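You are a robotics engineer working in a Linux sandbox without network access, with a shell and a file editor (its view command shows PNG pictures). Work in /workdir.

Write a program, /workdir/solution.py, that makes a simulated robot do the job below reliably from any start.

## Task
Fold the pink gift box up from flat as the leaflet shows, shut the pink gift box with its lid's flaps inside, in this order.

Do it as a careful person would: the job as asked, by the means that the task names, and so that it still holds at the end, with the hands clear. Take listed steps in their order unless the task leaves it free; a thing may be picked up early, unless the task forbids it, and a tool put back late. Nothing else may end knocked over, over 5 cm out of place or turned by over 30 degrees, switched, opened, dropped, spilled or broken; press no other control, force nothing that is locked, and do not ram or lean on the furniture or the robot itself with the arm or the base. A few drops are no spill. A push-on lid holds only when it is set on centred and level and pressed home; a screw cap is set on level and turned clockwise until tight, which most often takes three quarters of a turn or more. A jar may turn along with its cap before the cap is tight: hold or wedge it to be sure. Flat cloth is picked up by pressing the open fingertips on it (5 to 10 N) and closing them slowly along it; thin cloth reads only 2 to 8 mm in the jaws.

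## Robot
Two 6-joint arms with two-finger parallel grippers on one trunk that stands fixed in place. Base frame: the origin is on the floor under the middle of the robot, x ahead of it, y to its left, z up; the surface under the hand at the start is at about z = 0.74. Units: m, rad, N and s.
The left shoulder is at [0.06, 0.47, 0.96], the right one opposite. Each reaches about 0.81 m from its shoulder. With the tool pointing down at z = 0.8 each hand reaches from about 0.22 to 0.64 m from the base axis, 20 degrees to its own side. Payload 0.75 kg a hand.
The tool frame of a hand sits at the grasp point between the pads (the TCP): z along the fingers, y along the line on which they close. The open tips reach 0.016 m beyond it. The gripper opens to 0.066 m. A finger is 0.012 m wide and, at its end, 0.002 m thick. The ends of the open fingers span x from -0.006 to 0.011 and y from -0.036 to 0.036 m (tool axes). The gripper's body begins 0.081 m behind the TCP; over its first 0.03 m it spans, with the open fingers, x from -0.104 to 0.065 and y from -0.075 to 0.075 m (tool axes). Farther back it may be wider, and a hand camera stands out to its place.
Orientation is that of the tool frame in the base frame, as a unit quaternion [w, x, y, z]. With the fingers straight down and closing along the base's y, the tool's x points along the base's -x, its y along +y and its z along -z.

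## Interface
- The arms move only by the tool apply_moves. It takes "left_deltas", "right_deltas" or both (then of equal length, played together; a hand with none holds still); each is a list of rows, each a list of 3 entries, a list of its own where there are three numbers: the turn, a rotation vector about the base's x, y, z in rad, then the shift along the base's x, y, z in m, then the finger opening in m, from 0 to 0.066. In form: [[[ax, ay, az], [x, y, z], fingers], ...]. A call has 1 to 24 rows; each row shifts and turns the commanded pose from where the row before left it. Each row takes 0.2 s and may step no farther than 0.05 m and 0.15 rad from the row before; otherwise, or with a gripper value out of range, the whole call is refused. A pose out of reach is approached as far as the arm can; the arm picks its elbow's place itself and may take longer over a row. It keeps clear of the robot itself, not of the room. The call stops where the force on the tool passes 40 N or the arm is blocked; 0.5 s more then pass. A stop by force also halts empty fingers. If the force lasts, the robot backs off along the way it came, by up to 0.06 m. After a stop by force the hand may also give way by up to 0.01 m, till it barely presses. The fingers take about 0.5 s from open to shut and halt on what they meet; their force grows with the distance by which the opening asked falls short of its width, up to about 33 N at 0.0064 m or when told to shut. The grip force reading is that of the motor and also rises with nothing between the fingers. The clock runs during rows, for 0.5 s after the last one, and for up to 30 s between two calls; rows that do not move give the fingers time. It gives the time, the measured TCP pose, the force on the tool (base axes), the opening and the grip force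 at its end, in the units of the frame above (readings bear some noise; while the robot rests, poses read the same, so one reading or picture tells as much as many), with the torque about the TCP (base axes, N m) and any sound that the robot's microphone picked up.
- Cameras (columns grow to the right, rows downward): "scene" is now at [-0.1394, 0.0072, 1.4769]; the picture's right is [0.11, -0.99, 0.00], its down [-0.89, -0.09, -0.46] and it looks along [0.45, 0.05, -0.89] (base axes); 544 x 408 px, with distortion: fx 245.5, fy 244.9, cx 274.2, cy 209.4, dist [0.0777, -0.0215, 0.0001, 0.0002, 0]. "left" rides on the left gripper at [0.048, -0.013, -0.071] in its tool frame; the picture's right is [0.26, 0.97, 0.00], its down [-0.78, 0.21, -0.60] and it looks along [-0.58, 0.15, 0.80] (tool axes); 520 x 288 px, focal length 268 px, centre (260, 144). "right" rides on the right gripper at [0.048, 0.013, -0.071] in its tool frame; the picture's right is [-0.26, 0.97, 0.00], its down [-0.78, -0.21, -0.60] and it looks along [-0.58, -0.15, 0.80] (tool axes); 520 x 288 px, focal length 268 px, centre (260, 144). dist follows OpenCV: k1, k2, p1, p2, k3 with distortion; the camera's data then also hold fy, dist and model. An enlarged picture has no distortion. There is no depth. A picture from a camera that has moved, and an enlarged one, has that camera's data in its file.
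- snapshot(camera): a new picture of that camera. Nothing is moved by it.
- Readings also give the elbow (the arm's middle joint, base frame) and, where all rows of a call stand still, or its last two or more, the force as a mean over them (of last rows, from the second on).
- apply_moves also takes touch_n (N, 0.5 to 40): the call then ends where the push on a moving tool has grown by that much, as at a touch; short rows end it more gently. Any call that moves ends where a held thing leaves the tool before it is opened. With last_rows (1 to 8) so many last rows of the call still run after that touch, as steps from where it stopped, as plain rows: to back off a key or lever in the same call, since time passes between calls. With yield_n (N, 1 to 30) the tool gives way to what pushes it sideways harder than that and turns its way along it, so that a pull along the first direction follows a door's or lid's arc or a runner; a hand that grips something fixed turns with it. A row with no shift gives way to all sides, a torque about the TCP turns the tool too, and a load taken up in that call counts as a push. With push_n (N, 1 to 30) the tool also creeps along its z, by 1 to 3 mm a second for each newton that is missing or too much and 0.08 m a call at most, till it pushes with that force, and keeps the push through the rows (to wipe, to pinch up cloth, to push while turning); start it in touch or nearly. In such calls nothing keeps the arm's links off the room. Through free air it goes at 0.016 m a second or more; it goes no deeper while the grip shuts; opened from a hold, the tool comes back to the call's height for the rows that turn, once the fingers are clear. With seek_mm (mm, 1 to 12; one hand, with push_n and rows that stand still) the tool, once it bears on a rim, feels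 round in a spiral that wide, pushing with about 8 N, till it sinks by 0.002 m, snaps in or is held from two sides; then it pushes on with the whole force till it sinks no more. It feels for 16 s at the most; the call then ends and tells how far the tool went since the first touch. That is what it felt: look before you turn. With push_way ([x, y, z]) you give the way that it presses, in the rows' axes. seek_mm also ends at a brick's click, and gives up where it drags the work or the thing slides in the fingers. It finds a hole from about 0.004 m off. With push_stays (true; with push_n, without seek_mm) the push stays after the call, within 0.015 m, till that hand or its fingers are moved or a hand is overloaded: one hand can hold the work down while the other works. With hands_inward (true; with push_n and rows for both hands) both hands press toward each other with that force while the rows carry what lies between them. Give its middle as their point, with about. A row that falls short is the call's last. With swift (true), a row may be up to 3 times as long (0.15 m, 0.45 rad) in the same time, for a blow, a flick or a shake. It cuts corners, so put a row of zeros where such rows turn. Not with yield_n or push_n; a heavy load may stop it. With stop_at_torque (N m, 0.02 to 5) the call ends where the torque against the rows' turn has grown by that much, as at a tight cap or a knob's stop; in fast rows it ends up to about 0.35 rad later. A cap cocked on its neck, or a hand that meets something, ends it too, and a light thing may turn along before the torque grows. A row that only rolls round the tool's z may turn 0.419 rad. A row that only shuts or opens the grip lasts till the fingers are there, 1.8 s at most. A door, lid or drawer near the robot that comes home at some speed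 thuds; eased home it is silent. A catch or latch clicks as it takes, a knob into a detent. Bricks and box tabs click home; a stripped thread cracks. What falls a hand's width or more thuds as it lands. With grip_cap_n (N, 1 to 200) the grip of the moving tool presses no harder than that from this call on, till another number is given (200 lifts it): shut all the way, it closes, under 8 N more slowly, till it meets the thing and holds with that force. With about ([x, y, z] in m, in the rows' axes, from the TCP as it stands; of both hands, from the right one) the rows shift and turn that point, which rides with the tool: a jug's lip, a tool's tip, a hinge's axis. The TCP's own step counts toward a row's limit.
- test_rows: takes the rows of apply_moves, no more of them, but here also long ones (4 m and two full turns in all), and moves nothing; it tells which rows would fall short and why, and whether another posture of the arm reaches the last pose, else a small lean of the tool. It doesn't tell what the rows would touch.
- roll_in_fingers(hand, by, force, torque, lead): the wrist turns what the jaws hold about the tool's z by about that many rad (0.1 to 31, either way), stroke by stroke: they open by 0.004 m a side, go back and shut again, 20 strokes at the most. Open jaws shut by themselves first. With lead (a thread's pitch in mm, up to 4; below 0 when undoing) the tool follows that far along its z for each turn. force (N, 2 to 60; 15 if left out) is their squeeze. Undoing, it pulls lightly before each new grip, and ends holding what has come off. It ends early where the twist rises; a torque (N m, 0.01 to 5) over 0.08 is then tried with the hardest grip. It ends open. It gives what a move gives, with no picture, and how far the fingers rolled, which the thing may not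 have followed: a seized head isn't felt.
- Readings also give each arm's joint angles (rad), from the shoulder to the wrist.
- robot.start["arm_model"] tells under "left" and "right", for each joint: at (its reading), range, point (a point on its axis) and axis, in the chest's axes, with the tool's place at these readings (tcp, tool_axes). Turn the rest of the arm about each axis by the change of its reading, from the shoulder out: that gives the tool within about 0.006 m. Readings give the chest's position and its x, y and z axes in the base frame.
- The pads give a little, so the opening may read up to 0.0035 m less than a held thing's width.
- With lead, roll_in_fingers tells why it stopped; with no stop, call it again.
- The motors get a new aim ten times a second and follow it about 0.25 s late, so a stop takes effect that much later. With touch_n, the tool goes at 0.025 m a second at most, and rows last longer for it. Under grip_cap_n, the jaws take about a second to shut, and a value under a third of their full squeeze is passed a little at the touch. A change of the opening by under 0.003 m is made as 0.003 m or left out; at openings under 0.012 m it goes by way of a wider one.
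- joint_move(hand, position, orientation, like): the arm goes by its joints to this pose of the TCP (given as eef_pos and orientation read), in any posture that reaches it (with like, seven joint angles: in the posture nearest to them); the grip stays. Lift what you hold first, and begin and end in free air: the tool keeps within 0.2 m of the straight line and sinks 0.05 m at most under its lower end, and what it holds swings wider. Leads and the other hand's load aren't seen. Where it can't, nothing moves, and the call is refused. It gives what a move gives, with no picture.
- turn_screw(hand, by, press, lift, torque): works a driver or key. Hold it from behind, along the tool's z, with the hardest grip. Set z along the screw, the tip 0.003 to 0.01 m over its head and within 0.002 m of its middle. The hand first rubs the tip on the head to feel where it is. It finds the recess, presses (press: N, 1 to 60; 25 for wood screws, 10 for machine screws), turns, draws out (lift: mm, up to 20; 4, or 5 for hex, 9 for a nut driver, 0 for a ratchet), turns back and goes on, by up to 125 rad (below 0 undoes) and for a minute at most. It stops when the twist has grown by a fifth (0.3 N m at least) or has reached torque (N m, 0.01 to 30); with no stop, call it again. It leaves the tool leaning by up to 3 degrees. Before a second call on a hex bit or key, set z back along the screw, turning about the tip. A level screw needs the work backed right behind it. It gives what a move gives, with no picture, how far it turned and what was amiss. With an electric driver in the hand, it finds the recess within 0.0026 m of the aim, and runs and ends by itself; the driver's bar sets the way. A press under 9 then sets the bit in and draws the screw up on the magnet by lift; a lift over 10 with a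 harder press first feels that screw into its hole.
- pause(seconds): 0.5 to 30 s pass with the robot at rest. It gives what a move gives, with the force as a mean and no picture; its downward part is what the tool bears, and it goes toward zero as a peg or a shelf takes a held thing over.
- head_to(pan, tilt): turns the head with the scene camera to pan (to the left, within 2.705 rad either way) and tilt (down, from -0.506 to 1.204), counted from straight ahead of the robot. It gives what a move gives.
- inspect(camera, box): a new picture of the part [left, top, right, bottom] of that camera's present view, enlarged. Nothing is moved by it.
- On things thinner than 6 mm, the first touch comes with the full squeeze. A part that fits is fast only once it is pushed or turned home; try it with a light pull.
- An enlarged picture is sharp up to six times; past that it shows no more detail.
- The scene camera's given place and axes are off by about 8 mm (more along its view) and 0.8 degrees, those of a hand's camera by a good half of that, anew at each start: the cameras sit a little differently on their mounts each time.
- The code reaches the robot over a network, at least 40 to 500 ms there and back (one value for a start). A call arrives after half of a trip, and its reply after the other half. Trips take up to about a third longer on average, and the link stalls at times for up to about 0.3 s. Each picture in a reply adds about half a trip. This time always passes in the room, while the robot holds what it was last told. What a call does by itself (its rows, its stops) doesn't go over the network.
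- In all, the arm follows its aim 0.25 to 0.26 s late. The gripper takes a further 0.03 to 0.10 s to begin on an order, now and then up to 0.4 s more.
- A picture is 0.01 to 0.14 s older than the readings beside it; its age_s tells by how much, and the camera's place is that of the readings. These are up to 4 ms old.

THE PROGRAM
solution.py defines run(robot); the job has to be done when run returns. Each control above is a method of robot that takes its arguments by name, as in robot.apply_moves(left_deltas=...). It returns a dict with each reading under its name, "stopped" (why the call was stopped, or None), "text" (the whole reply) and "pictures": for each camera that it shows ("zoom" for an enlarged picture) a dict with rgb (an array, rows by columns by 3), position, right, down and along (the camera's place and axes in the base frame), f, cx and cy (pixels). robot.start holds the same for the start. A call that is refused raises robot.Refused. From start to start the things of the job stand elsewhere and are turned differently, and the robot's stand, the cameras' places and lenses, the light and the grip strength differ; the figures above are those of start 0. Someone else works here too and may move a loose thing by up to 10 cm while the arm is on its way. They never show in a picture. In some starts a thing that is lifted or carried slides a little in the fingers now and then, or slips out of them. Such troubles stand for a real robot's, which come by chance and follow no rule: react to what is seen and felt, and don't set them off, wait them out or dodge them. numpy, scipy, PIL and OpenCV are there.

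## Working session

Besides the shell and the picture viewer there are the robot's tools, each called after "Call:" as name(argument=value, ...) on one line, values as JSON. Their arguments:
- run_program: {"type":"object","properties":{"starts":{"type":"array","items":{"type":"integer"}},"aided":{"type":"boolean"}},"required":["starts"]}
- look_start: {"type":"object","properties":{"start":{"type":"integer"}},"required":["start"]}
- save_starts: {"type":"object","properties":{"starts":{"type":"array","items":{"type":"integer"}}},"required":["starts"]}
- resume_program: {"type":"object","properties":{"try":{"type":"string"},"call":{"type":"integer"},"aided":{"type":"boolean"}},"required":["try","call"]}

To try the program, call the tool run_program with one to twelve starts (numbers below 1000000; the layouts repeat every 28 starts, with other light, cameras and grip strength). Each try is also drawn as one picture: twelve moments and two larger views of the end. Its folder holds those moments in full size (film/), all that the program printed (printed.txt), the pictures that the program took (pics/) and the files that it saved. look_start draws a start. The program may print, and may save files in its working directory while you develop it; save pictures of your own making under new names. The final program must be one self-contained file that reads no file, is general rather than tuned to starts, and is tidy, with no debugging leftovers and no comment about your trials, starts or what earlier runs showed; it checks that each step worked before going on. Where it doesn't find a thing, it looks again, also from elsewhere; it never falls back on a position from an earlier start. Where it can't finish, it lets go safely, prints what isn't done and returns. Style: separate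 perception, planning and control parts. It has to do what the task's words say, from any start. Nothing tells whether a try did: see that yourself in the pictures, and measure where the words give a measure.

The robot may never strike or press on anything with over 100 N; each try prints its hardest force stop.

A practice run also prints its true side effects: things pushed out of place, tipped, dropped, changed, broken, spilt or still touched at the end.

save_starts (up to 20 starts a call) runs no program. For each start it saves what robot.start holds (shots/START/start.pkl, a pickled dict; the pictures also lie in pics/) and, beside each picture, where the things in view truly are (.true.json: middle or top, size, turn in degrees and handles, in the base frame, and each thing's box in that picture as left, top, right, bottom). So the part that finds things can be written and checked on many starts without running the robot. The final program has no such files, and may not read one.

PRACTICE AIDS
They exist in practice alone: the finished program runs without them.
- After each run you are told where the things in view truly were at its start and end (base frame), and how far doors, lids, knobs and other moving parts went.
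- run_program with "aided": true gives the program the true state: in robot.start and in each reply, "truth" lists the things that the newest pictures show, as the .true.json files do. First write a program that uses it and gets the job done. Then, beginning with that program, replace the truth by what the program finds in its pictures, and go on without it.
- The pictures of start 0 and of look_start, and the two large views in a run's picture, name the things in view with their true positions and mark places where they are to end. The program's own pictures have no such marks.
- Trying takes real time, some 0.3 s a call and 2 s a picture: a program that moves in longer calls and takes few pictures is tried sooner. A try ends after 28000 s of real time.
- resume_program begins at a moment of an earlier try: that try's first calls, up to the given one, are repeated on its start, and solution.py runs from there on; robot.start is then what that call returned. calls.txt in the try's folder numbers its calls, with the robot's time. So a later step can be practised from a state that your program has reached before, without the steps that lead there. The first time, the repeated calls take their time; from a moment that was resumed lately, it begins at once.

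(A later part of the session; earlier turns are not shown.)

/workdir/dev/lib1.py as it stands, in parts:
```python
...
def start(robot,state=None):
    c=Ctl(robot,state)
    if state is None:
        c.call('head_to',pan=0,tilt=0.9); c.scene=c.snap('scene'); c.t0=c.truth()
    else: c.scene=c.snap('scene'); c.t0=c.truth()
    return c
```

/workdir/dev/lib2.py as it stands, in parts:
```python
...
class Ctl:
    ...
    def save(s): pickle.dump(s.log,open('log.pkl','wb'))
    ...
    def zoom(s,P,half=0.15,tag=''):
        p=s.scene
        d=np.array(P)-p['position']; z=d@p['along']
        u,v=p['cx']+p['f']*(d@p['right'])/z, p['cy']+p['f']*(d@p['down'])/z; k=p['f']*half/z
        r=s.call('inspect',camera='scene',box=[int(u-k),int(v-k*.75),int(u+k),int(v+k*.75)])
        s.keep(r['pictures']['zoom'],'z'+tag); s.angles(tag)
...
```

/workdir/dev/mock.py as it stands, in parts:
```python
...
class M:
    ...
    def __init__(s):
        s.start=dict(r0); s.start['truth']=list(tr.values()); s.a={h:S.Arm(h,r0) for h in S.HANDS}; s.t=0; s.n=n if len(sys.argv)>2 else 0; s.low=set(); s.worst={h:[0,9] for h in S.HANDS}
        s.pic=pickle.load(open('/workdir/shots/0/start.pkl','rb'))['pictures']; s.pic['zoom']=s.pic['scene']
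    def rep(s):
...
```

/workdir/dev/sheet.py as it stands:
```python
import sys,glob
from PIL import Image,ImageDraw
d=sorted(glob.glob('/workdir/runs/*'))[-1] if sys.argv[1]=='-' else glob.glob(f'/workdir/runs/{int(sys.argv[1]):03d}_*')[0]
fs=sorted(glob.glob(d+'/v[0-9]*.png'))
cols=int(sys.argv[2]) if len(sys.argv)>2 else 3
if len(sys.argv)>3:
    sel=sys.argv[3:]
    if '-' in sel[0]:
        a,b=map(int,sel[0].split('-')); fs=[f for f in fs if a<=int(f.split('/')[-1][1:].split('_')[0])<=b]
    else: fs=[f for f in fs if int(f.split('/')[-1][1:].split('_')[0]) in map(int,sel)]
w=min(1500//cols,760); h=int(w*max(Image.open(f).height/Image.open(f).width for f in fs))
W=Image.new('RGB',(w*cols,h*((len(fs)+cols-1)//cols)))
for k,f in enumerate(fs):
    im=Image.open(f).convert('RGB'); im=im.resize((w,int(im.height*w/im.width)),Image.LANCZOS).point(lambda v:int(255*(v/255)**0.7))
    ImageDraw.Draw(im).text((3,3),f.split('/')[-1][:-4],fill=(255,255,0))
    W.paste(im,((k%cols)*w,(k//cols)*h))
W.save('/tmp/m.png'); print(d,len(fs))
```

Call:
resume_program(try="runs/022_start0", call=21, aided=true)

```text
start 0: the program ran to its end; ended at 129 s after 98 calls; force stops 0; side effects: gift box is still touched; picture: runs/023_start0/film.png
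truly, at the start (base frame, m): pink gift box middle [0.471, 0.002, 0.741], turned -1.0 degrees; pink gift box left front ear middle [0.356, -0.096, 0.741], turned to -0.0 degrees (shut 90.0, open 0.0); pink gift box inner wall middle [0.468, -0.146, 0.741], turned to 0.0 degrees (shut 90.0, open 0.0); pink gift box wall top middle [0.468, -0.122, 0.741], turned to -0.0 degrees (shut 90.0, open 0.0); pink gift box left back ear middle [0.36, 0.102, 0.741], turned to 0.0 degrees (shut 90.0, open 0.0); pink gift box front wall middle [0.469, -0.097, 0.741], turned to -0.0 degrees (shut 90.0, open 0.0); pink gift box left lid wing middle [0.372, 0.198, 0.741], turned to 0.0 degrees (shut 90.0, open 0.0); pink gift box left side middle [0.358, 0.004, 0.741], turned to 0.0 degrees (shut 90.0, open 0.0); pink gift box back wall middle [0.473, 0.1, 0.741], turned to -0.0 degrees (shut 90.0, open 0.0); pink gift box lid middle [0.475, 0.193, 0.741], turned to 0.0 degrees (shut 90.0, open 0.0); pink gift box right front ear middle [0.582, -0.101, 0.741], turned to -0.0 degrees (shut 90.0, open 0.0); pink gift box lid flap middle [0.477, 0.281, 0.741], turned to 0.0 degrees (shut 90.0, open 0.0); pink gift box right side middle [0.584, -0.001, 0.741], turned to 0.0 degrees (shut 90.0, open 0.0); pink gift box right back ear middle [0.586, 0.097, 0.741], turned to 0.0 degrees (shut 90.0, open 0.0); pink gift box right lid wing middle [0.579, 0.193, 0.741], turned to 0.0 degrees (shut 90.0, open 0.0); leaflet middle [0.743, -0.09, 0.873], turned -89.0 degrees
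truly, at the end (base frame, m): pink gift box middle [0.365, -0.063, 0.741], turned -10.0 degrees; pink gift box right side middle [0.476, -0.083, 0.741], turned to 0.0 degrees (shut 90.0, open 0.0); pink gift box right front ear middle [0.458, -0.182, 0.742], turned to 0.6 degrees (shut 90.0, open 0.0); pink gift box back wall middle [0.382, 0.033, 0.742], turned to 0.2 degrees (shut 90.0, open 0.0); pink gift box front wall middle [0.348, -0.16, 0.742], turned to 0.3 degrees (shut 90.0, open 0.0); pink gift box right back ear middle [0.493, 0.013, 0.742], turned to 0.3 degrees (shut 90.0, open 0.0); pink gift box left side middle [0.253, -0.044, 0.742], turned to 0.0 degrees (shut 90.0, open 0.0); pink gift box wall top middle [0.343, -0.185, 0.742], turned to -0.0 degrees (shut 90.0, open 0.0); pink gift box left back ear middle [0.271, 0.052, 0.741], turned to -0.0 degrees (shut 90.0, open 0.0); pink gift box inner wall middle [0.339, -0.209, 0.742], turned to -0.0 degrees (shut 90.0, open 0.0); pink gift box lid middle [0.398, 0.125, 0.742], turned to -0.2 degrees (shut 90.0, open 0.0); pink gift box left front ear middle [0.236, -0.142, 0.742], turned to 0.0 degrees (shut 90.0, open 0.0); pink gift box right lid wing middle [0.5, 0.11, 0.742], turned to 0.5 degrees (shut 90.0, open 0.0); pink gift box left lid wing middle [0.297, 0.146, 0.742], turned to 0.2 degrees (shut 90.0, open 0.0); pink gift box lid flap middle [0.414, 0.212, 0.742], turned to 0.9 degrees (shut 90.0, open 0.0); leaflet middle [0.743, -0.09, 0.873], turned -89.0 degrees
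truly, parts that move: pink gift box left front ear turns from 90 (shut) to 0 (open) degrees: -0 at the start, -0 to 0.1 on the way, 0 at the end; pink gift box inner wall turns from 90 (shut) to 0 (open) degrees: 0 at the start, 0 to 0 on the way, -0 at the end; pink gift box wall top turns from 90 (shut) to 0 (open) degrees: -0 at the start, -0 to -0 on the way, -0 at the end; pink gift box left back ear turns from 90 (shut) to 0 (open) degrees: 0 at the start, 0 to 0 on the way, -0 at the end; pink gift box front wall turns from 90 (shut) to 0 (open) degrees: -0 at the start, -0 to 0.4 on the way, 0.3 at the end; pink gift box left lid wing turns from 90 (shut) to 0 (open) degrees: 0 at the start, 0 to 0.3 on the way, 0.2 at the end; pink gift box left side turns from 90 (shut) to 0 (open) degrees: 0 at the start, 0 to 0.1 on the way, 0 at the end; pink gift box back wall turns from 90 (shut) to 0 (open) degrees: -0 at the start, -0.3 to 0.2 on the way, 0.2 at the end
```

```bash
cd /workdir && dev/o; python3 dev/sheet.py - 4
```

```text
23 box [0.425, -0.061, 0.742] 0.0 0 
35 one right lid wing 10 0.3 zo 0.4 zi 4.5 | shut w 44.5 f 1.9 dzi 0.4 dzo 1.4 | w 43.8 f 0.0 ANGLE 0.8
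51 one right lid wing 10 -0.3 zo 0.3 zi 4.7 | shut w 45.6 f 6.3 dzi 0.6 dzo 1.3 | w 43.4 f 0.1 ANGLE 0.1
66 one right side 10 0.3 zo 4.1 zi 5.8 | shut w 52.8 f 3.7 dzi -0.0 dzo 0.4 | w 51.7 f 0.1 ANGLE 0.3
81 one right side 10 -0.3 zo 4.0 zi 5.9 | shut w 52.6 f 0.1 dzi 0.2 dzo 0.0 | w 52.5 f 0.0 ANGLE 0.4
97 two right side 4 6 -7 [141.7 -47.7 4.8][133.4 -51.5 5.4] [108.6 -30.5 14.8] ANGLE 0.0
107 two right side 2 3 -7 [144.1 -49.3 4.6][134.4 -53.5 7.] [121.3 -40.8 17.7] ANGLE 0.0
117 two right side 4 10 -7 [142. -50.7 4.6][126.5 -50.3 5.1] [93. -26.5 11.2] ANGLE 0.0
119 box [0.365, -0.063, 0.741] -10.0 0 LF=1
/workdir/runs/023_start0 14
```

```bash
cd /workdir && ls runs/023_start0/v* | xargs -n1 basename | tr '\n' ' '; python3 - <<'EOF'
from PIL import Image,ImageDraw
import glob
fs=sorted(glob.glob('/workdir/runs/023_start0/v*.png'))
W=Image.new('RGB',(1500,4*260))
for k,f in enumerate(fs):
    im=Image.open(f).convert('RGB').crop((140,50,400,230)).resize((375,260),Image.LANCZOS).point(lambda v:int(255*(v/255)**0.7))
    ImageDraw.Draw(im).text((3,3),f.split('/')[-1][:-4],fill=(255,255,0)); W.paste(im,((k%4)*375,(k//4)*260))
W.save('/tmp/m.png')
EOF
```

```text
v033_l.png v035_l.png v049_l.png v051_l.png v064_r.png v066_r.png v079_r.png v081_r.png v095_r.png v097_r.png v105_r.png v107_r.png v115_r.png v117_r.png 
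```

View /tmp/m.png

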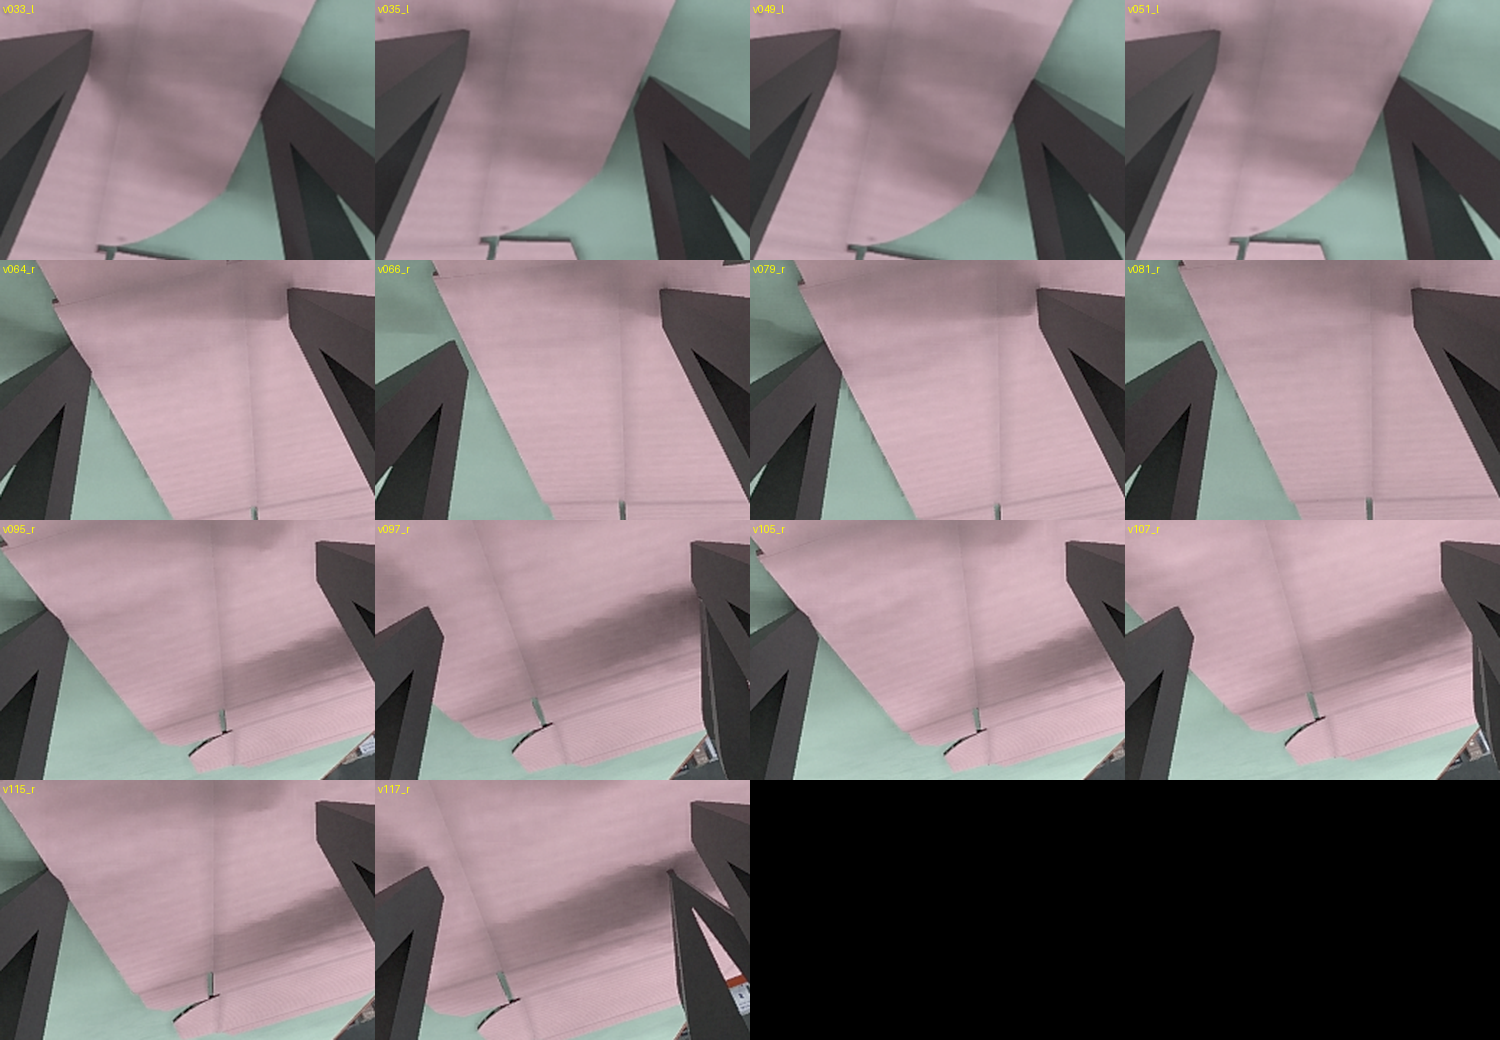

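```bash
cd /workdir && cat > dev/t6.py <<'EOF'
import pickle,numpy as np,cv2
def ray(p,uv):
    uv=np.asarray(uv,float).reshape(-1,1,2)
    K=np.array([[p['f'],0,p['cx']],[0,p.get('fy',p['f']),p['cy']],[0,0,1]])
    n=cv2.undistortPoints(uv,K,np.array(p['dist']) if 'dist' in p else None).reshape(-1,2)
    d=n[:,:1]*p['right']+n[:,1:]*p['down']+p['along']; return p['position']+d*((0.74-p['position'][2])/d[:,2:])
def top(p,x0=0.2,x1=0.8,y0=-0.5,y1=0.5,res=0.002):
    X,Y=np.meshgrid(np.arange(x1,x0,-res),np.arange(y1,y0,-res),indexing='ij')
    d=np.dstack([X,Y,0*X+0.74])-p['position']; c=np.dstack([d@p['right'],d@p['down'],d@p['along']]).reshape(-1,3)
    K=np.array([[p['f'],0,p['cx']],[0,p.get('fy',p['f']),p['cy']],[0,0,1]])
    uv=cv2.projectPoints(c,np.zeros(3),np.zeros(3),K,np.array(p['dist']) if 'dist' in p else None)[0].reshape(*X.shape,2).astype(np.float32)
    return cv2.remap(p['rgb'],uv[...,0],uv[...,1],cv2.INTER_LINEAR)
ims=[]
for n in range(20):
    s=pickle.load(open(f'shots/{n}/start.pkl','rb')); p=s['pictures']['scene']
    p={k:(np.array(v) if isinstance(v,(list,tuple)) else v) for k,v in p.items()}
    im=top(p,res=0.0033).copy()
    for x in (0.3,0.6): cv2.line(im,(0,int((0.8-x)/0.0033)),(10,int((0.8-x)/0.0033)),(255,255,0)); cv2.line(im,(290,int((0.8-x)/0.0033)),(303,int((0.8-x)/0.0033)),(255,255,0))
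    cv2.putText(im,str(n),(2,14),0,0.5,(255,255,0)); ims.append(im)
W=np.vstack([np.hstack(ims[i:i+5]) for i in range(0,20,5)]); cv2.imwrite('/tmp/m.png',(255*(W[...,::-1]/255)**0.75).astype(np.uint8))
EOF
python3 dev/t6.py
```

```text
(no output)
```

View /tmp/m.png

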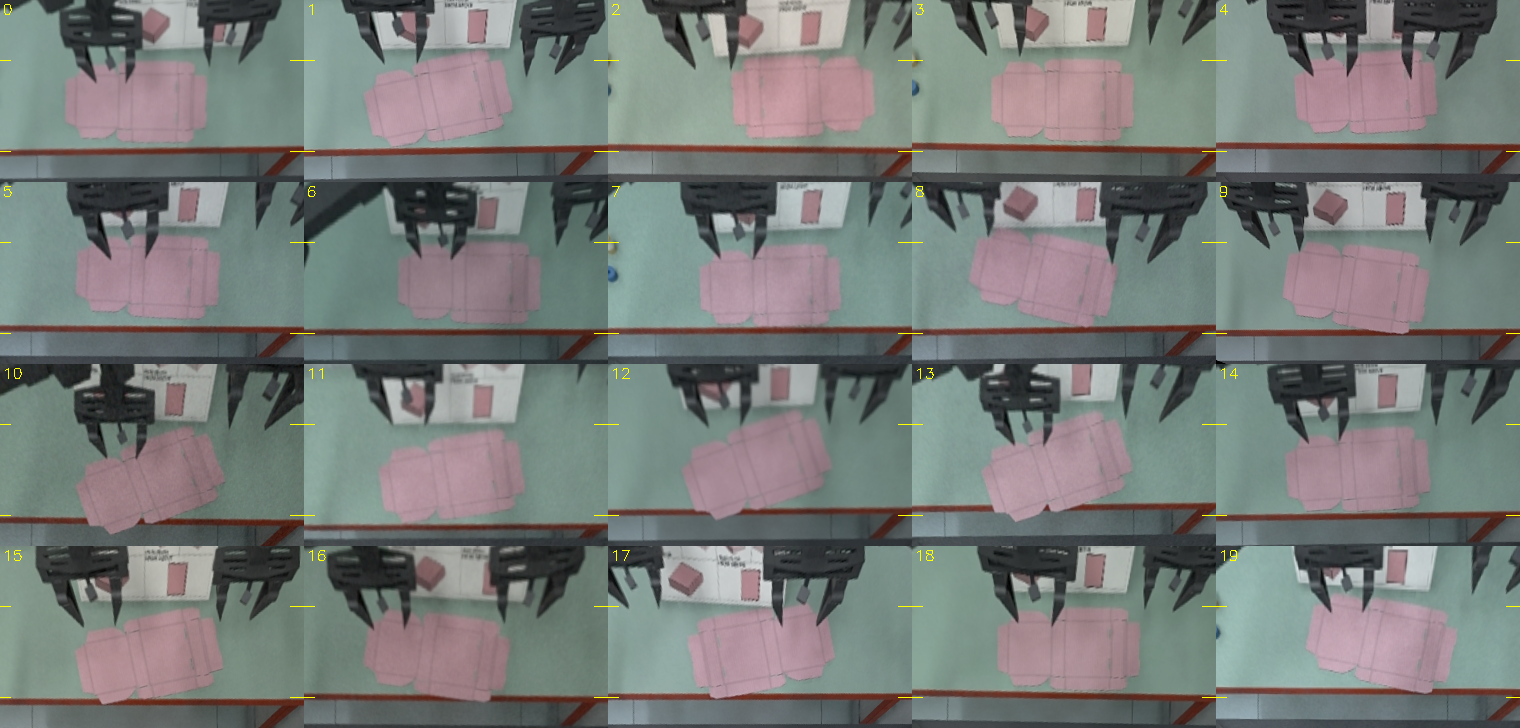

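```bash
cd /workdir; ls; ls dev; wc -l dev/*.py; cat dev/lib2.py
```

```text
dev
pics
runs
shots
solution.py
start0
akin.py
b
build.py
e1.py
e10.py
e11.py
e12.py
e13.py
e14.py
e2.py
e3.py
e4.py
e5.py
e6.py
e7.py
e8.py
e9.py
geo0.py
kin.py
lib0.py
lib1.py
lib2.py
mock.py
o
plot.py
prim.py
rect.py
sheet.py
t1.py
t2.py
t3.py
t4.py
t5.py
t6.py
   26 dev/akin.py
    9 dev/build.py
   22 dev/e1.py
   21 dev/e10.py
   14 dev/e11.py
   21 dev/e12.py
    7 dev/e13.py
   45 dev/e14.py
   20 dev/e2.py
   10 dev/e3.py
   13 dev/e4.py
   19 dev/e5.py
   23 dev/e6.py
   13 dev/e7.py
   14 dev/e8.py
   31 dev/e9.py
   17 dev/geo0.py
   31 dev/kin.py
   83 dev/lib0.py
  109 dev/lib1.py
  165 dev/lib2.py
   36 dev/mock.py
   19 dev/plot.py
   60 dev/prim.py
   17 dev/rect.py
   17 dev/sheet.py
   25 dev/t1.py
   12 dev/t2.py
   15 dev/t3.py
   25 dev/t4.py
   11 dev/t5.py
   20 dev/t6.py
  970 total
import numpy as np, pickle, cv2, time
from scipy.spatial.transform import Rotation as Rot
np.set_printoptions(precision=1,suppress=True,linewidth=200)
HANDS=('left','right')
SIGN={'left':np.array([-1,1,1,-1,1,-1.]),'right':np.ones(6)}
SH={'left':np.array([0.06,0.47,0.96]),'right':np.array([0.06,-0.47,0.96])}
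LO=np.array([-3.05,-1.81,0.26,-3.0,-1.8,-3.0]); HI=np.array([3.05,1.21,3.1,3.0,2.17,3.0])
PLAY=np.array([0.003,0.015,0.007,0,0,0]); KP=np.array([60,300,230,60,100,20.])
def Ry(a): c,s=np.cos(a),np.sin(a); return np.array([[c,0,s],[0,1,0],[-s,0,c]])
def Rz(a): c,s=np.cos(a),np.sin(a); return np.array([[c,-s,0],[s,c,0],[0,0,1]])
def quatR(q): return Rot.from_quat([q[1],q[2],q[3],q[0]]).as_matrix()
def rv(R): return Rot.from_matrix(R).as_rotvec()
def Rv(v): return Rot.from_rotvec(np.asarray(v,float)).as_matrix()
def unit(v): v=np.asarray(v,float); return v/np.linalg.norm(v)
def frame(z,y):
    z=unit(z); y=np.asarray(y,float); y=unit(y-z*(y@z)); return np.c_[np.cross(y,z),y,z]
def wrap(a): return (a+np.pi)%(2*np.pi)-np.pi
rad=np.radians
UP=np.array([0,0,1.])
DOWN=frame([0,0,-1],[0,1,0])
def fk(h,q,jac=False):
    R0=Rz(q[0]); R1=R0@Ry(q[1]); E=SH[h]+R1@[0.05955,0,0.3]; R2=R1@Ry(q[2]); W=E+R2@[0,0,0.3]
    R3=R2@Rz(q[3]); R4=R3@Ry(q[4]); R=R4@Rz(q[5]); p=W+R[:,2]*0.1998
    if not jac: return p,R
    ax=[R0[:,2],R0[:,1],R0[:,1],R2[:,2],R3[:,1],R[:,2]]; pt=[SH[h],SH[h],E,W,W,W]
    return p,R,np.array([np.r_[np.cross(a,p-o),a] for a,o in zip(ax,pt)]).T
def ik(h,p,R,near):
    W=p-0.1998*R[:,2]-SH[h]; q0=np.arctan2(W[1],W[0]); r=np.hypot(W[0],W[1]); d=np.linalg.norm(W)
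    L=np.hypot(0.05955,0.3); b=np.arctan2(0.05955,0.3)
    e=np.arccos(np.clip((d*d-L*L-0.09)/(2*L*0.3),-1,1)); q1=np.arctan2(r,W[2])-np.arctan2(0.3*np.sin(e),L+0.3*np.cos(e))-b; q2=e+b
    M=(Rz(q0)@Ry(q1+q2)).T@R
    q4=np.arccos(np.clip(M[2,2],-1,1)); q3=np.arctan2(M[1,2],M[0,2]); q5=np.arctan2(M[2,1],-M[2,0])
    c=[near+wrap(np.array(x)-near) for x in ([q0,q1,q2,q3,q4,q5],[q0,q1,q2,q3+np.pi,-q4,q5+np.pi])]
    return min(c,key=lambda q:np.abs(q-near).sum())
def ok(q): return bool(np.all(q>LO) and np.all(q<HI))
class Arm:
    def __init__(s,h,r):
        s.h=h; s.read(r); s.qc=s.q.copy(); s.s=np.zeros(6); s.b=np.zeros(6); s.w=0.066; s.qd=s.q.copy(); s.push=np.zeros(3); s.load=np.zeros(6)
    def read(s,r):
        s.p=np.array(r[s.h+'_eef_pos']); s.R=quatR(r[s.h+'_orientation']); s.F=np.array(r[s.h+'_wrist_force']); s.width=r[s.h+'_gripper_width']
        s.q=ik(s.h,s.p,s.R,np.array(r[s.h+'_joint angles'])[[0,1,3,4,5,6]]*SIGN[s.h])
    def reset(s):
        s.qc=s.q.copy(); s.qd=s.q.copy(); s.s=np.zeros(6); s.load=np.zeros(6); s.push=np.zeros(3)
    def learn(s):
        s.b=s.q-s.qc+PLAY*s.s+s.load
    def row(s,qd,w):
        load=fk(s.h,qd,True)[2][:3].T@s.push/KP
        gap=qd+load-(s.qc-PLAY*s.s+s.b)
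        s.s=np.where(np.abs(gap)>0.0012,np.sign(gap),s.s)
        s.load=load; qc=qd+load-s.b+PLAY*s.s
        (p0,R0),(p1,R1)=fk(s.h,s.qc),fk(s.h,qc)
        s.qc=qc; s.qd=qd; s.w=w
        return rv(R1@R0.T),p1-p0,w
    def tip(s,side): return s.p+0.016*s.R[:,2]+side*s.width/2*s.R[:,1]
class Ctl:
    def __init__(s,robot,state=None):
        s.robot=robot; s.r=robot.start; s.log=[]; s.n=0; s.out=open('out.txt','w')
        s.arm={h:Arm(h,s.r) for h in HANDS}; s.mem={}
        if state:
            s.n=state['n']; s.mem=state.get('mem',{})
            for h in HANDS: s.arm[h].__dict__.update({k:(np.array(v) if isinstance(v,list) else v) for k,v in state['cmd'][h].items()})
    def say(s,*a): print(s.n,*a,file=s.out,flush=True)
    def call(s,name,**k):
        r=getattr(s.robot,name)(**k); s.n+=1
        if 'left_eef_pos' in r:
            s.r=r
            for a in s.arm.values(): a.read(r)
        s.last=r
        s.log.append(dict(n=s.n,name=name,args=k,r={a:b for a,b in r.items() if a!='pictures'},cmd=None)); s.note()
        for l in r['text'].split('\n'):
            if any(w in l for w in ('reach','sound','heard','click','stopp','short','block','thud')): s.say('!!',l.replace('out of reach, approached as far as the arm can','').replace('(the readings are from after the stop); the commanded pose is now the measured one','')[:150])
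        return r
    def note(s):
        s.log[-1]['cmd']={h:{k:(getattr(a,k).tolist() if k!='w' else a.w) for k in ('qc','s','b','w','qd','push','load')} for h,a in s.arm.items()}; s.log[-1]['mem']=dict(s.mem)
    def save(s): pickle.dump(s.log,open('log.pkl','wb'))
    def show(s,h,tag='',side=0):
        a=s.arm[h]; p,R=fk(h,a.qd)
        s.say(tag,h[0],'tip',s.local(a.tip(side)),'err',(a.p-p)*1000,'rot',np.degrees(rv(a.R@R.T)),'F',a.F,'w %.1f'%(a.width*1000),s.r.get('stopped') or '')
    def P(s,x,y,z):
        B=s.mem['box']; return np.array([B[0],B[1],0.74])+Rz(B[2])@np.array([x,y,z])/1000
    def V(s,*v): return Rz(s.mem['box'][2])@np.array(v,float)
    def local(s,p):
        B=s.mem['box']; return Rz(B[2]).T@(p-[B[0],B[1],0.74])*1000
    def go(s,step=0.035,turn=0.11,wait=0,free=(),joint=False,may_stop=False,**kw):
        paths={h:kw.pop(h) for h in HANDS if h in kw}
        paths={h:(p if isinstance(p,list) else [p]) for h,p in paths.items()}
        cur={h:(s.arm[h].qd,s.arm[h].w) for h in paths}; qs={h:[] for h in paths}
        for i in range(max(len(p) for p in paths.values())):
            seg={}
            for h,p in paths.items():
                w=p[min(i,len(p)-1)]; w=list(w)+[None]*(3-len(w)); p0,R0=fk(h,cur[h][0])
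                seg[h]=(p0,R0,p0 if w[0] is None else np.array(w[0],float),R0 if w[1] is None else w[1],cur[h][1] if w[2] is None else w[2])
            if joint:
                goal={}
                for h,(p0,R0,p1,R1,w) in seg.items():
                    c=[wrap(ik(h,p1,R1,np.array([0,0.4,1.6,a,b,0]))) for a,b in ((0,1),(0,-1),(2,1),(-2,1),(2,-1),(-2,-1))]
                    c=[q for q in c if ok(q)]
                    if not c: raise ValueError(f'{h} unreachable {p1*1000} {wrap(ik(h,p1,R1,cur[h][0]))}')
                    goal[h]=min(c,key=lambda q:np.abs(q-cur[h][0]).sum()+3*(q[4]<0)+abs(q[3]))
                n=1
                for h in paths:
                    T=[fk(h,cur[h][0]+(goal[h]-cur[h][0])*k/20) for k in range(21)]
                    n=max(n,int(np.ceil(20*max(max(np.linalg.norm(a[0]-b[0])/step,np.linalg.norm(rv(a[1]@b[1].T))/turn) for a,b in zip(T,T[1:])))),int(np.abs(goal[h]-cur[h][0]).max()/0.2))
                for h in paths:
                    qs[h]+=[(cur[h][0]+(goal[h]-cur[h][0])*k/n,seg[h][4]) for k in range(1,n+1)]; cur[h]=qs[h][-1]
                continue
            n=max(1,*[int(np.ceil(max(np.linalg.norm(g[2]-g[0])/step,np.linalg.norm(rv(g[3]@g[1].T))/turn)-1e-6)) for g in seg.values()])
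            for h,(p0,R0,p1,R1,w) in seg.items():
                d=rv(R1@R0.T)
                for k in range(1,n+1):
                    q=ik(h,p0+(p1-p0)*k/n,Rv(d*k/n)@R0,cur[h][0])
                    if not ok(q): raise ValueError(f'{h} limit {q} at {p1*1000}')
                    cur[h]=(q,w); qs[h].append(cur[h])
        rows={h:[] for h in paths}
        for k in range(len(next(iter(qs.values())))):
            rr={h:s.arm[h].row(*qs[h][k]) for h in paths}
            m=int(np.ceil(max(1e-6,*[max(np.linalg.norm(r[0])/0.145,np.linalg.norm(r[1])/0.048) for r in rr.values()])))
            for h,r in rr.items(): rows[h]+=[[(r[0]/m).tolist(),(r[1]/m).tolist(),float(r[2])]]*m
        for h in paths: rows[h]+=[[[0,0,0],[0,0,0],float(s.arm[h].w)]]*wait
        for a in range(0,len(next(iter(rows.values()))),24):
            r=s.call('apply_moves',**{h+'_deltas':v[a:a+24] for h,v in rows.items()},**kw)
            if r['stopped']:
                for h in paths: s.arm[h].reset()
                s.note()
                if 'touch_n' not in kw and not may_stop: raise ValueError('stopped')
                return r
            if 'out of reach' in r['text'] and 'short by 0.0 m' not in r['text']: raise ValueError('reach')
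        for h in (paths if free is True else free): s.arm[h].learn()
        s.note()
        return r
    def snap(s,cam): return s.call('snapshot',camera=cam)['pictures'][cam]
    def truth(s): return {x['name'].replace('pink gift box','').strip():x for x in (s.last.get('truth') or [])}
    def zoom(s,P,half=0.15,tag=''):
        p=s.scene
        d=np.array(P)-p['position']; z=d@p['along']
        u,v=p['cx']+p['f']*(d@p['right'])/z, p['cy']+p['f']*(d@p['down'])/z; k=p['f']*half/z
        r=s.call('inspect',camera='scene',box=[int(u-k),int(v-k*.75),int(u+k),int(v+k*.75)])
        s.keep(r['pictures']['zoom'],'z'+tag); s.angles(tag)
    def keep(s,p,tag):
        s.log[-1]['pic']=p; s.log[-1]['tag']=tag; cv2.imwrite(f'v{s.n:03d}_{tag}.png',p['rgb'][...,::-1])
    def hand(s,h,tag=''):
        p=s.snap(h); s.keep(p,h[0]); s.angles(tag)
    def angles(s,tag=''):
        t=s.truth(); ab=lambda n:''.join(w[0] for w in n.split()).upper() if ' ' in n else n
        s.say(tag,'box',*((t['']['centre'],t['']['yaw'],t[''].get('tilt')) if '' in t else ()),' '.join(f"{ab(n)}={x['now']:.0f}" for n,x in sorted(t.items()) if 'now' in x and abs(x['now'])>0.6))
    def locate(s):
        t=s.truth(); c=np.array(t['']['centre']); a=[]
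        for n,off in (('left side',np.pi),('right side',0),('back wall',np.pi/2),('front wall',-np.pi/2)):
            if n in t: d=np.array(t[n]['pivot'])-c; a.append(np.exp(1j*(np.arctan2(d[1],d[0])-off)))
        s.mem['box']=[float(c[0]),float(c[1]),float(np.angle(sum(a)))]; s.note()
def lean(az,tilt,roll=0):
    """tool leaning by tilt toward heading az (deg); roll 0: jaws level, camera underneath"""
    return Rz(rad(az))@Ry(-rad(tilt))@DOWN@Rz(rad(roll))
def tipto(tip,R,w=0.066,side=0):
    return (np.asarray(tip,float)-0.016*R[:,2]-side*w/2*R[:,1],R,w)
def run(robot):
    c=Ctl(robot,STATE)
    try:
        if STATE is None: c.call('head_to',pan=0,tilt=0.9)
        c.scene=c.snap('scene')
        if STATE is None: c.locate()
        main(c)
    except Exception:
        import traceback; c.say(traceback.format_exc().strip().split('\n')[-1]); c.scene=c.snap('scene'); c.zoom(c.P(0,0,0),0.25)
    finally: c.save()
```

```bash
cd /workdir; cat dev/prim.py; cat dev/b; cat dev/build.py; cat dev/o; cat dev/e12.py
```

```text
def slack(h,poses):
    q=None; m=9
    for p,R,*_ in poses:
        if q is None: q=min((wrap(ik(h,p,R,np.array([0,0.4,1.6,a,b,0]))) for a,b in ((0,1),(0,-1),(2,1),(-2,1))),key=lambda q:3*(q[4]<0)+abs(q[3]))
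        q=ik(h,p,R,q); m=min(m,(1.17-q[1])*2,q[2]-0.5,abs(q[4])-0.25,2.0-abs(q[4]),2.8-abs(q[3]),2.8-abs(q[5]))
    return m
def pick(h,cands,fn,enough=0.15):
    return max(cands,key=lambda x:min(enough,slack(h,fn(x))))
def hold(c,h,p,R,F=15):
    a=c.arm[h]
    c.go(**{h:tipto(p+UP*0.07,R,0)},joint=True,free=True,wait=1); c.go(**{h:tipto(p+UP*0.02,R,0)},free=True)
    c.go(**{h:tipto(p+UP*0.003,R,0)},step=0.006); a.push=-F*UP; c.go(**{h:(None,)})
def leave(c,h,dz=0.07):
    a=c.arm[h]; a.push=0*UP; c.go(**{h:[(a.p+UP*0.02,),(a.p+UP*dz,)]},free=True)
def relocate(c):
    c.scene=c.snap('scene')
    if type(c.robot).__name__!='M': c.locate()
def drag(c,goal):
    P=c.P; pts={'left':(-40,170),'right':(-40,-50)}; R={'left':lean(-70,20),'right':lean(70,25)}
    T=lambda z:{h:tipto(P(*pts[h],z),R[h],0) for h in HANDS}
    c.go(**T(60),joint=True,free=True,wait=1); c.go(**T(22),free=True); c.go(**T(6),step=0.006)
    for h in HANDS: c.arm[h].push=-9*UP
    c.go(**T(6)); off={h:c.arm[h].p-T(6)[h][0] for h in HANDS}; c.mem['box']=list(goal); extra={h:0*UP for h in HANDS}
    for k in range(3):
        c.go(**{h:(T(6)[h][0]+off[h]+extra[h],) for h in HANDS},step=0.012)
        e={h:(T(6)[h][0]+off[h]-c.arm[h].p)*[1,1,0] for h in HANDS}; c.say('drag',*[e[h]*1000 for h in HANDS])
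        if max(np.linalg.norm(v) for v in e.values())<0.004: break
        for h in HANDS: extra[h]=extra[h]+e[h]
    for h in HANDS: c.arm[h].push=0*UP
    c.go(**{h:(c.arm[h].p,) for h in HANDS}); c.go(**{h:(c.arm[h].p+UP*0.08,) for h in HANDS},free=True); relocate(c)
def pinch(c,h,H,out,L,toward,F=16,margin=0.5,cap=8,top=48,name=''):
    a=c.arm[h]; axis=np.cross(out,UP)
    R1=lean(np.degrees(np.arctan2(toward[1],toward[0])),0); sd=np.sign(R1[:,1]@out)
    ln=[0,0]; Rof=lambda b:Rv(axis*rad(b))@Rv(np.cross(toward,UP)*rad(np.interp(b,(8,top),ln)))@R1
    w0=0.066 if L>40 else (L+27)/1000; d=w0*1000-L-6
    low=lambda R:0.016*R[:,2]+0.006*np.sign(-R[2,0])*min(1,abs(R[2,0])*10)*R[:,0]
    def pose(b,I,w,cmd=None): R=Rof(b); return I-low(R)+sd*w/2*R[:,1],R,w if cmd is None else cmd
    tips=lambda:[a.p+low(a.R)+s*sd*a.width/2*a.R[:,1] for s in (-1,1)]
    I=H-out*d/1000; b0=-7; z0=w0*np.sin(rad(-b0))
    def trial(x): ln[:]=x; return [pose(b0,I+UP*0.06,w0)]+[pose(b,I,w0) for b in np.linspace(b0,top,8)]
    x=pick(h,sorted([(u,v) for u in range(0,41,5) for v in range(0,41,5)],key=lambda x:2*x[0]+abs(x[1]-x[0])),trial); c.say(name,'lean',x,'%.2f'%slack(h,trial(x)))
    c.go(**{h:pose(b0,I+UP*0.06,w0)},joint=True,free=True,wait=1)
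    c.go(**{h:pose(b0,I+UP*0.022,w0)},free=True)
    c.go(**{h:pose(b0,I+UP*(z0-0.002),w0)},step=0.006)
    a.push=-F*UP; c.go(**{h:(None,)}); ti,to=tips(); z_out=to[2]; z_in0=ti[2]
    I=np.r_[ti[:2],min(z_in0,z_out+0.003)] if to[2]>0.737 else ti
    c.go(**{h:[pose(b,I+UP*max(0,w0*np.sin(rad(-b))-0.003)*(to[2]>0.737),w0) for b in (-4,-1,2)]}); ti,to=tips(); z_in=ti[2]; I=ti
    b_now=np.degrees(np.arcsin((to[2]-ti[2])/a.width)); bs=np.degrees(np.arcsin((z_out+margin/1000-z_in)/w0))
    c.say(name,'z_out %.1f z_in0 %.1f z_in %.1f b_now %.1f b* %.1f'%((z_out-.74)*1e3,(z_in0-.74)*1e3,(z_in-.74)*1e3,b_now,bs))
    b=2
    for k in range(3):
        b+=bs-b_now; c.go(**{h:pose(b,I,w0)},turn=0.04); ti,to=tips(); b_now=np.degrees(np.arcsin((to[2]-ti[2])/a.width))
        if abs(b_now-bs)<0.3: break
    w1=(L+3)/1000
    c.go(**{h:pose(b,I,w0-0.006,w1)},wait=4,grip_cap_n=cap); ti,to=tips()
    c.say('  k',k,'b %.1f'%b_now,'shut w %.1f f %.1f'%(a.width*1000,c.r[h+'_finger_force']),'zi %.1f zo %.1f'%((ti[2]-z_in)*1e3,(to[2]-z_out)*1e3))
    I=np.r_[ti[:2],z_in]
    for bs in ((b+3,b+7,b+12),(16,22,28),np.linspace(33,top,4)):
        w=a.width; c.go(**{h:[pose(x,I,w,w1) for x in bs]}); c.hand(h,'  w %.1f f %.1f'%(a.width*1000,c.r[h+'_finger_force']))
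    a.push=0*UP; c.go(**{h:[(a.p-a.R[:,2]*0.015+out*0.005,),(a.p-a.R[:,2]*0.015+UP*0.06,)]},free=True); c.hand(h,'  off')
#!/bin/bash
cd /workdir; e=$1; shift; python3 dev/build.py dev/lib2.py dev/$e.py $@ && python3 dev/mock.py $@
import sys,pickle
lib,exp=sys.argv[1:3]
st=None
if len(sys.argv)>3:
    import glob
    d=glob.glob(f'/workdir/runs/{int(sys.argv[3]):03d}_*')[0]; n=int(sys.argv[4])
    e=[x for x in pickle.load(open(d+'/log.pkl','rb')) if x['n']==n][0]
    st=dict(n=n,cmd=e['cmd'],mem=e.get('mem',{}))
open('/workdir/solution.py','w').write(open(lib).read()+open("/workdir/dev/prim.py").read()+f'\nSTATE={st!r}\n'+open(exp).read())
#!/bin/bash
cat $(ls -d /workdir/runs/* | tail -1)/out.txt | sed 's/  */ /g;s/\[ /[/g;s/ \]/]/g'
def hold(c,h,p,R,F=15):
    a=c.arm[h]
    c.go(**{h:tipto(p+UP*0.06,R,0)},joint=True,free=True,wait=1); c.go(**{h:tipto(p+UP*0.02,R,0)},free=True)
    c.go(**{h:tipto(p+UP*0.003,R,0)},step=0.006); a.push=-F*UP; c.go(**{h:(None,)}); c.show(h,'hold')
def main(c):
    P,V=c.P,c.V; c.hand('right'); c.locate(); h='right'; a=c.arm[h]; yaw=np.degrees(c.mem['box'][2])
    R=lean(90+yaw,22)
    c.go(right=tipto(P(-115,-45,80),R,0),joint=True,free=True,wait=2)
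    hold(c,'left',P(10,40,3),lean(-70+yaw,35))
    def arc(al,r=32,o=5): return tipto(P(-91.5-r*np.cos(rad(al))-o*np.sin(rad(al)),-45,3+r*np.sin(rad(al))-o*np.cos(rad(al))),R,0)
    c.go(right=arc(50),free=True)
    for top,t in ((160,0),(178,0),(178,20)):
        c.go(right=[arc(al) for al in np.linspace(70,top,9)],step=0.012,may_stop=True); c.show(h); c.hand(h,str(top))
        if t: c.call('pause',seconds=t)
        c.go(right=[arc(al,35) for al in np.linspace(top,55,5)]); c.hand(h,'off')
    c.go(right=tipto(P(-115,-110,70),R,0),free=True)
    def ear(al,r=35,o=6): return tipto(P(-91.5+r*np.sin(rad(al))-o*np.cos(rad(al)),-73.2-r*np.cos(rad(al))-o*np.sin(rad(al)),22),R,0)
    c.go(right=ear(-25),free=True)
    for top in (120,150):
        c.go(right=[ear(al) for al in np.linspace(0 if top==120 else 50,top,9)],step=0.012,may_stop=True); c.show(h); c.zoom(P(-50,-50,0),0.15,str(top))
        c.go(right=[ear(al) for al in np.linspace(top,30,5)]); c.zoom(P(-50,-50,0),0.15,'off')
```

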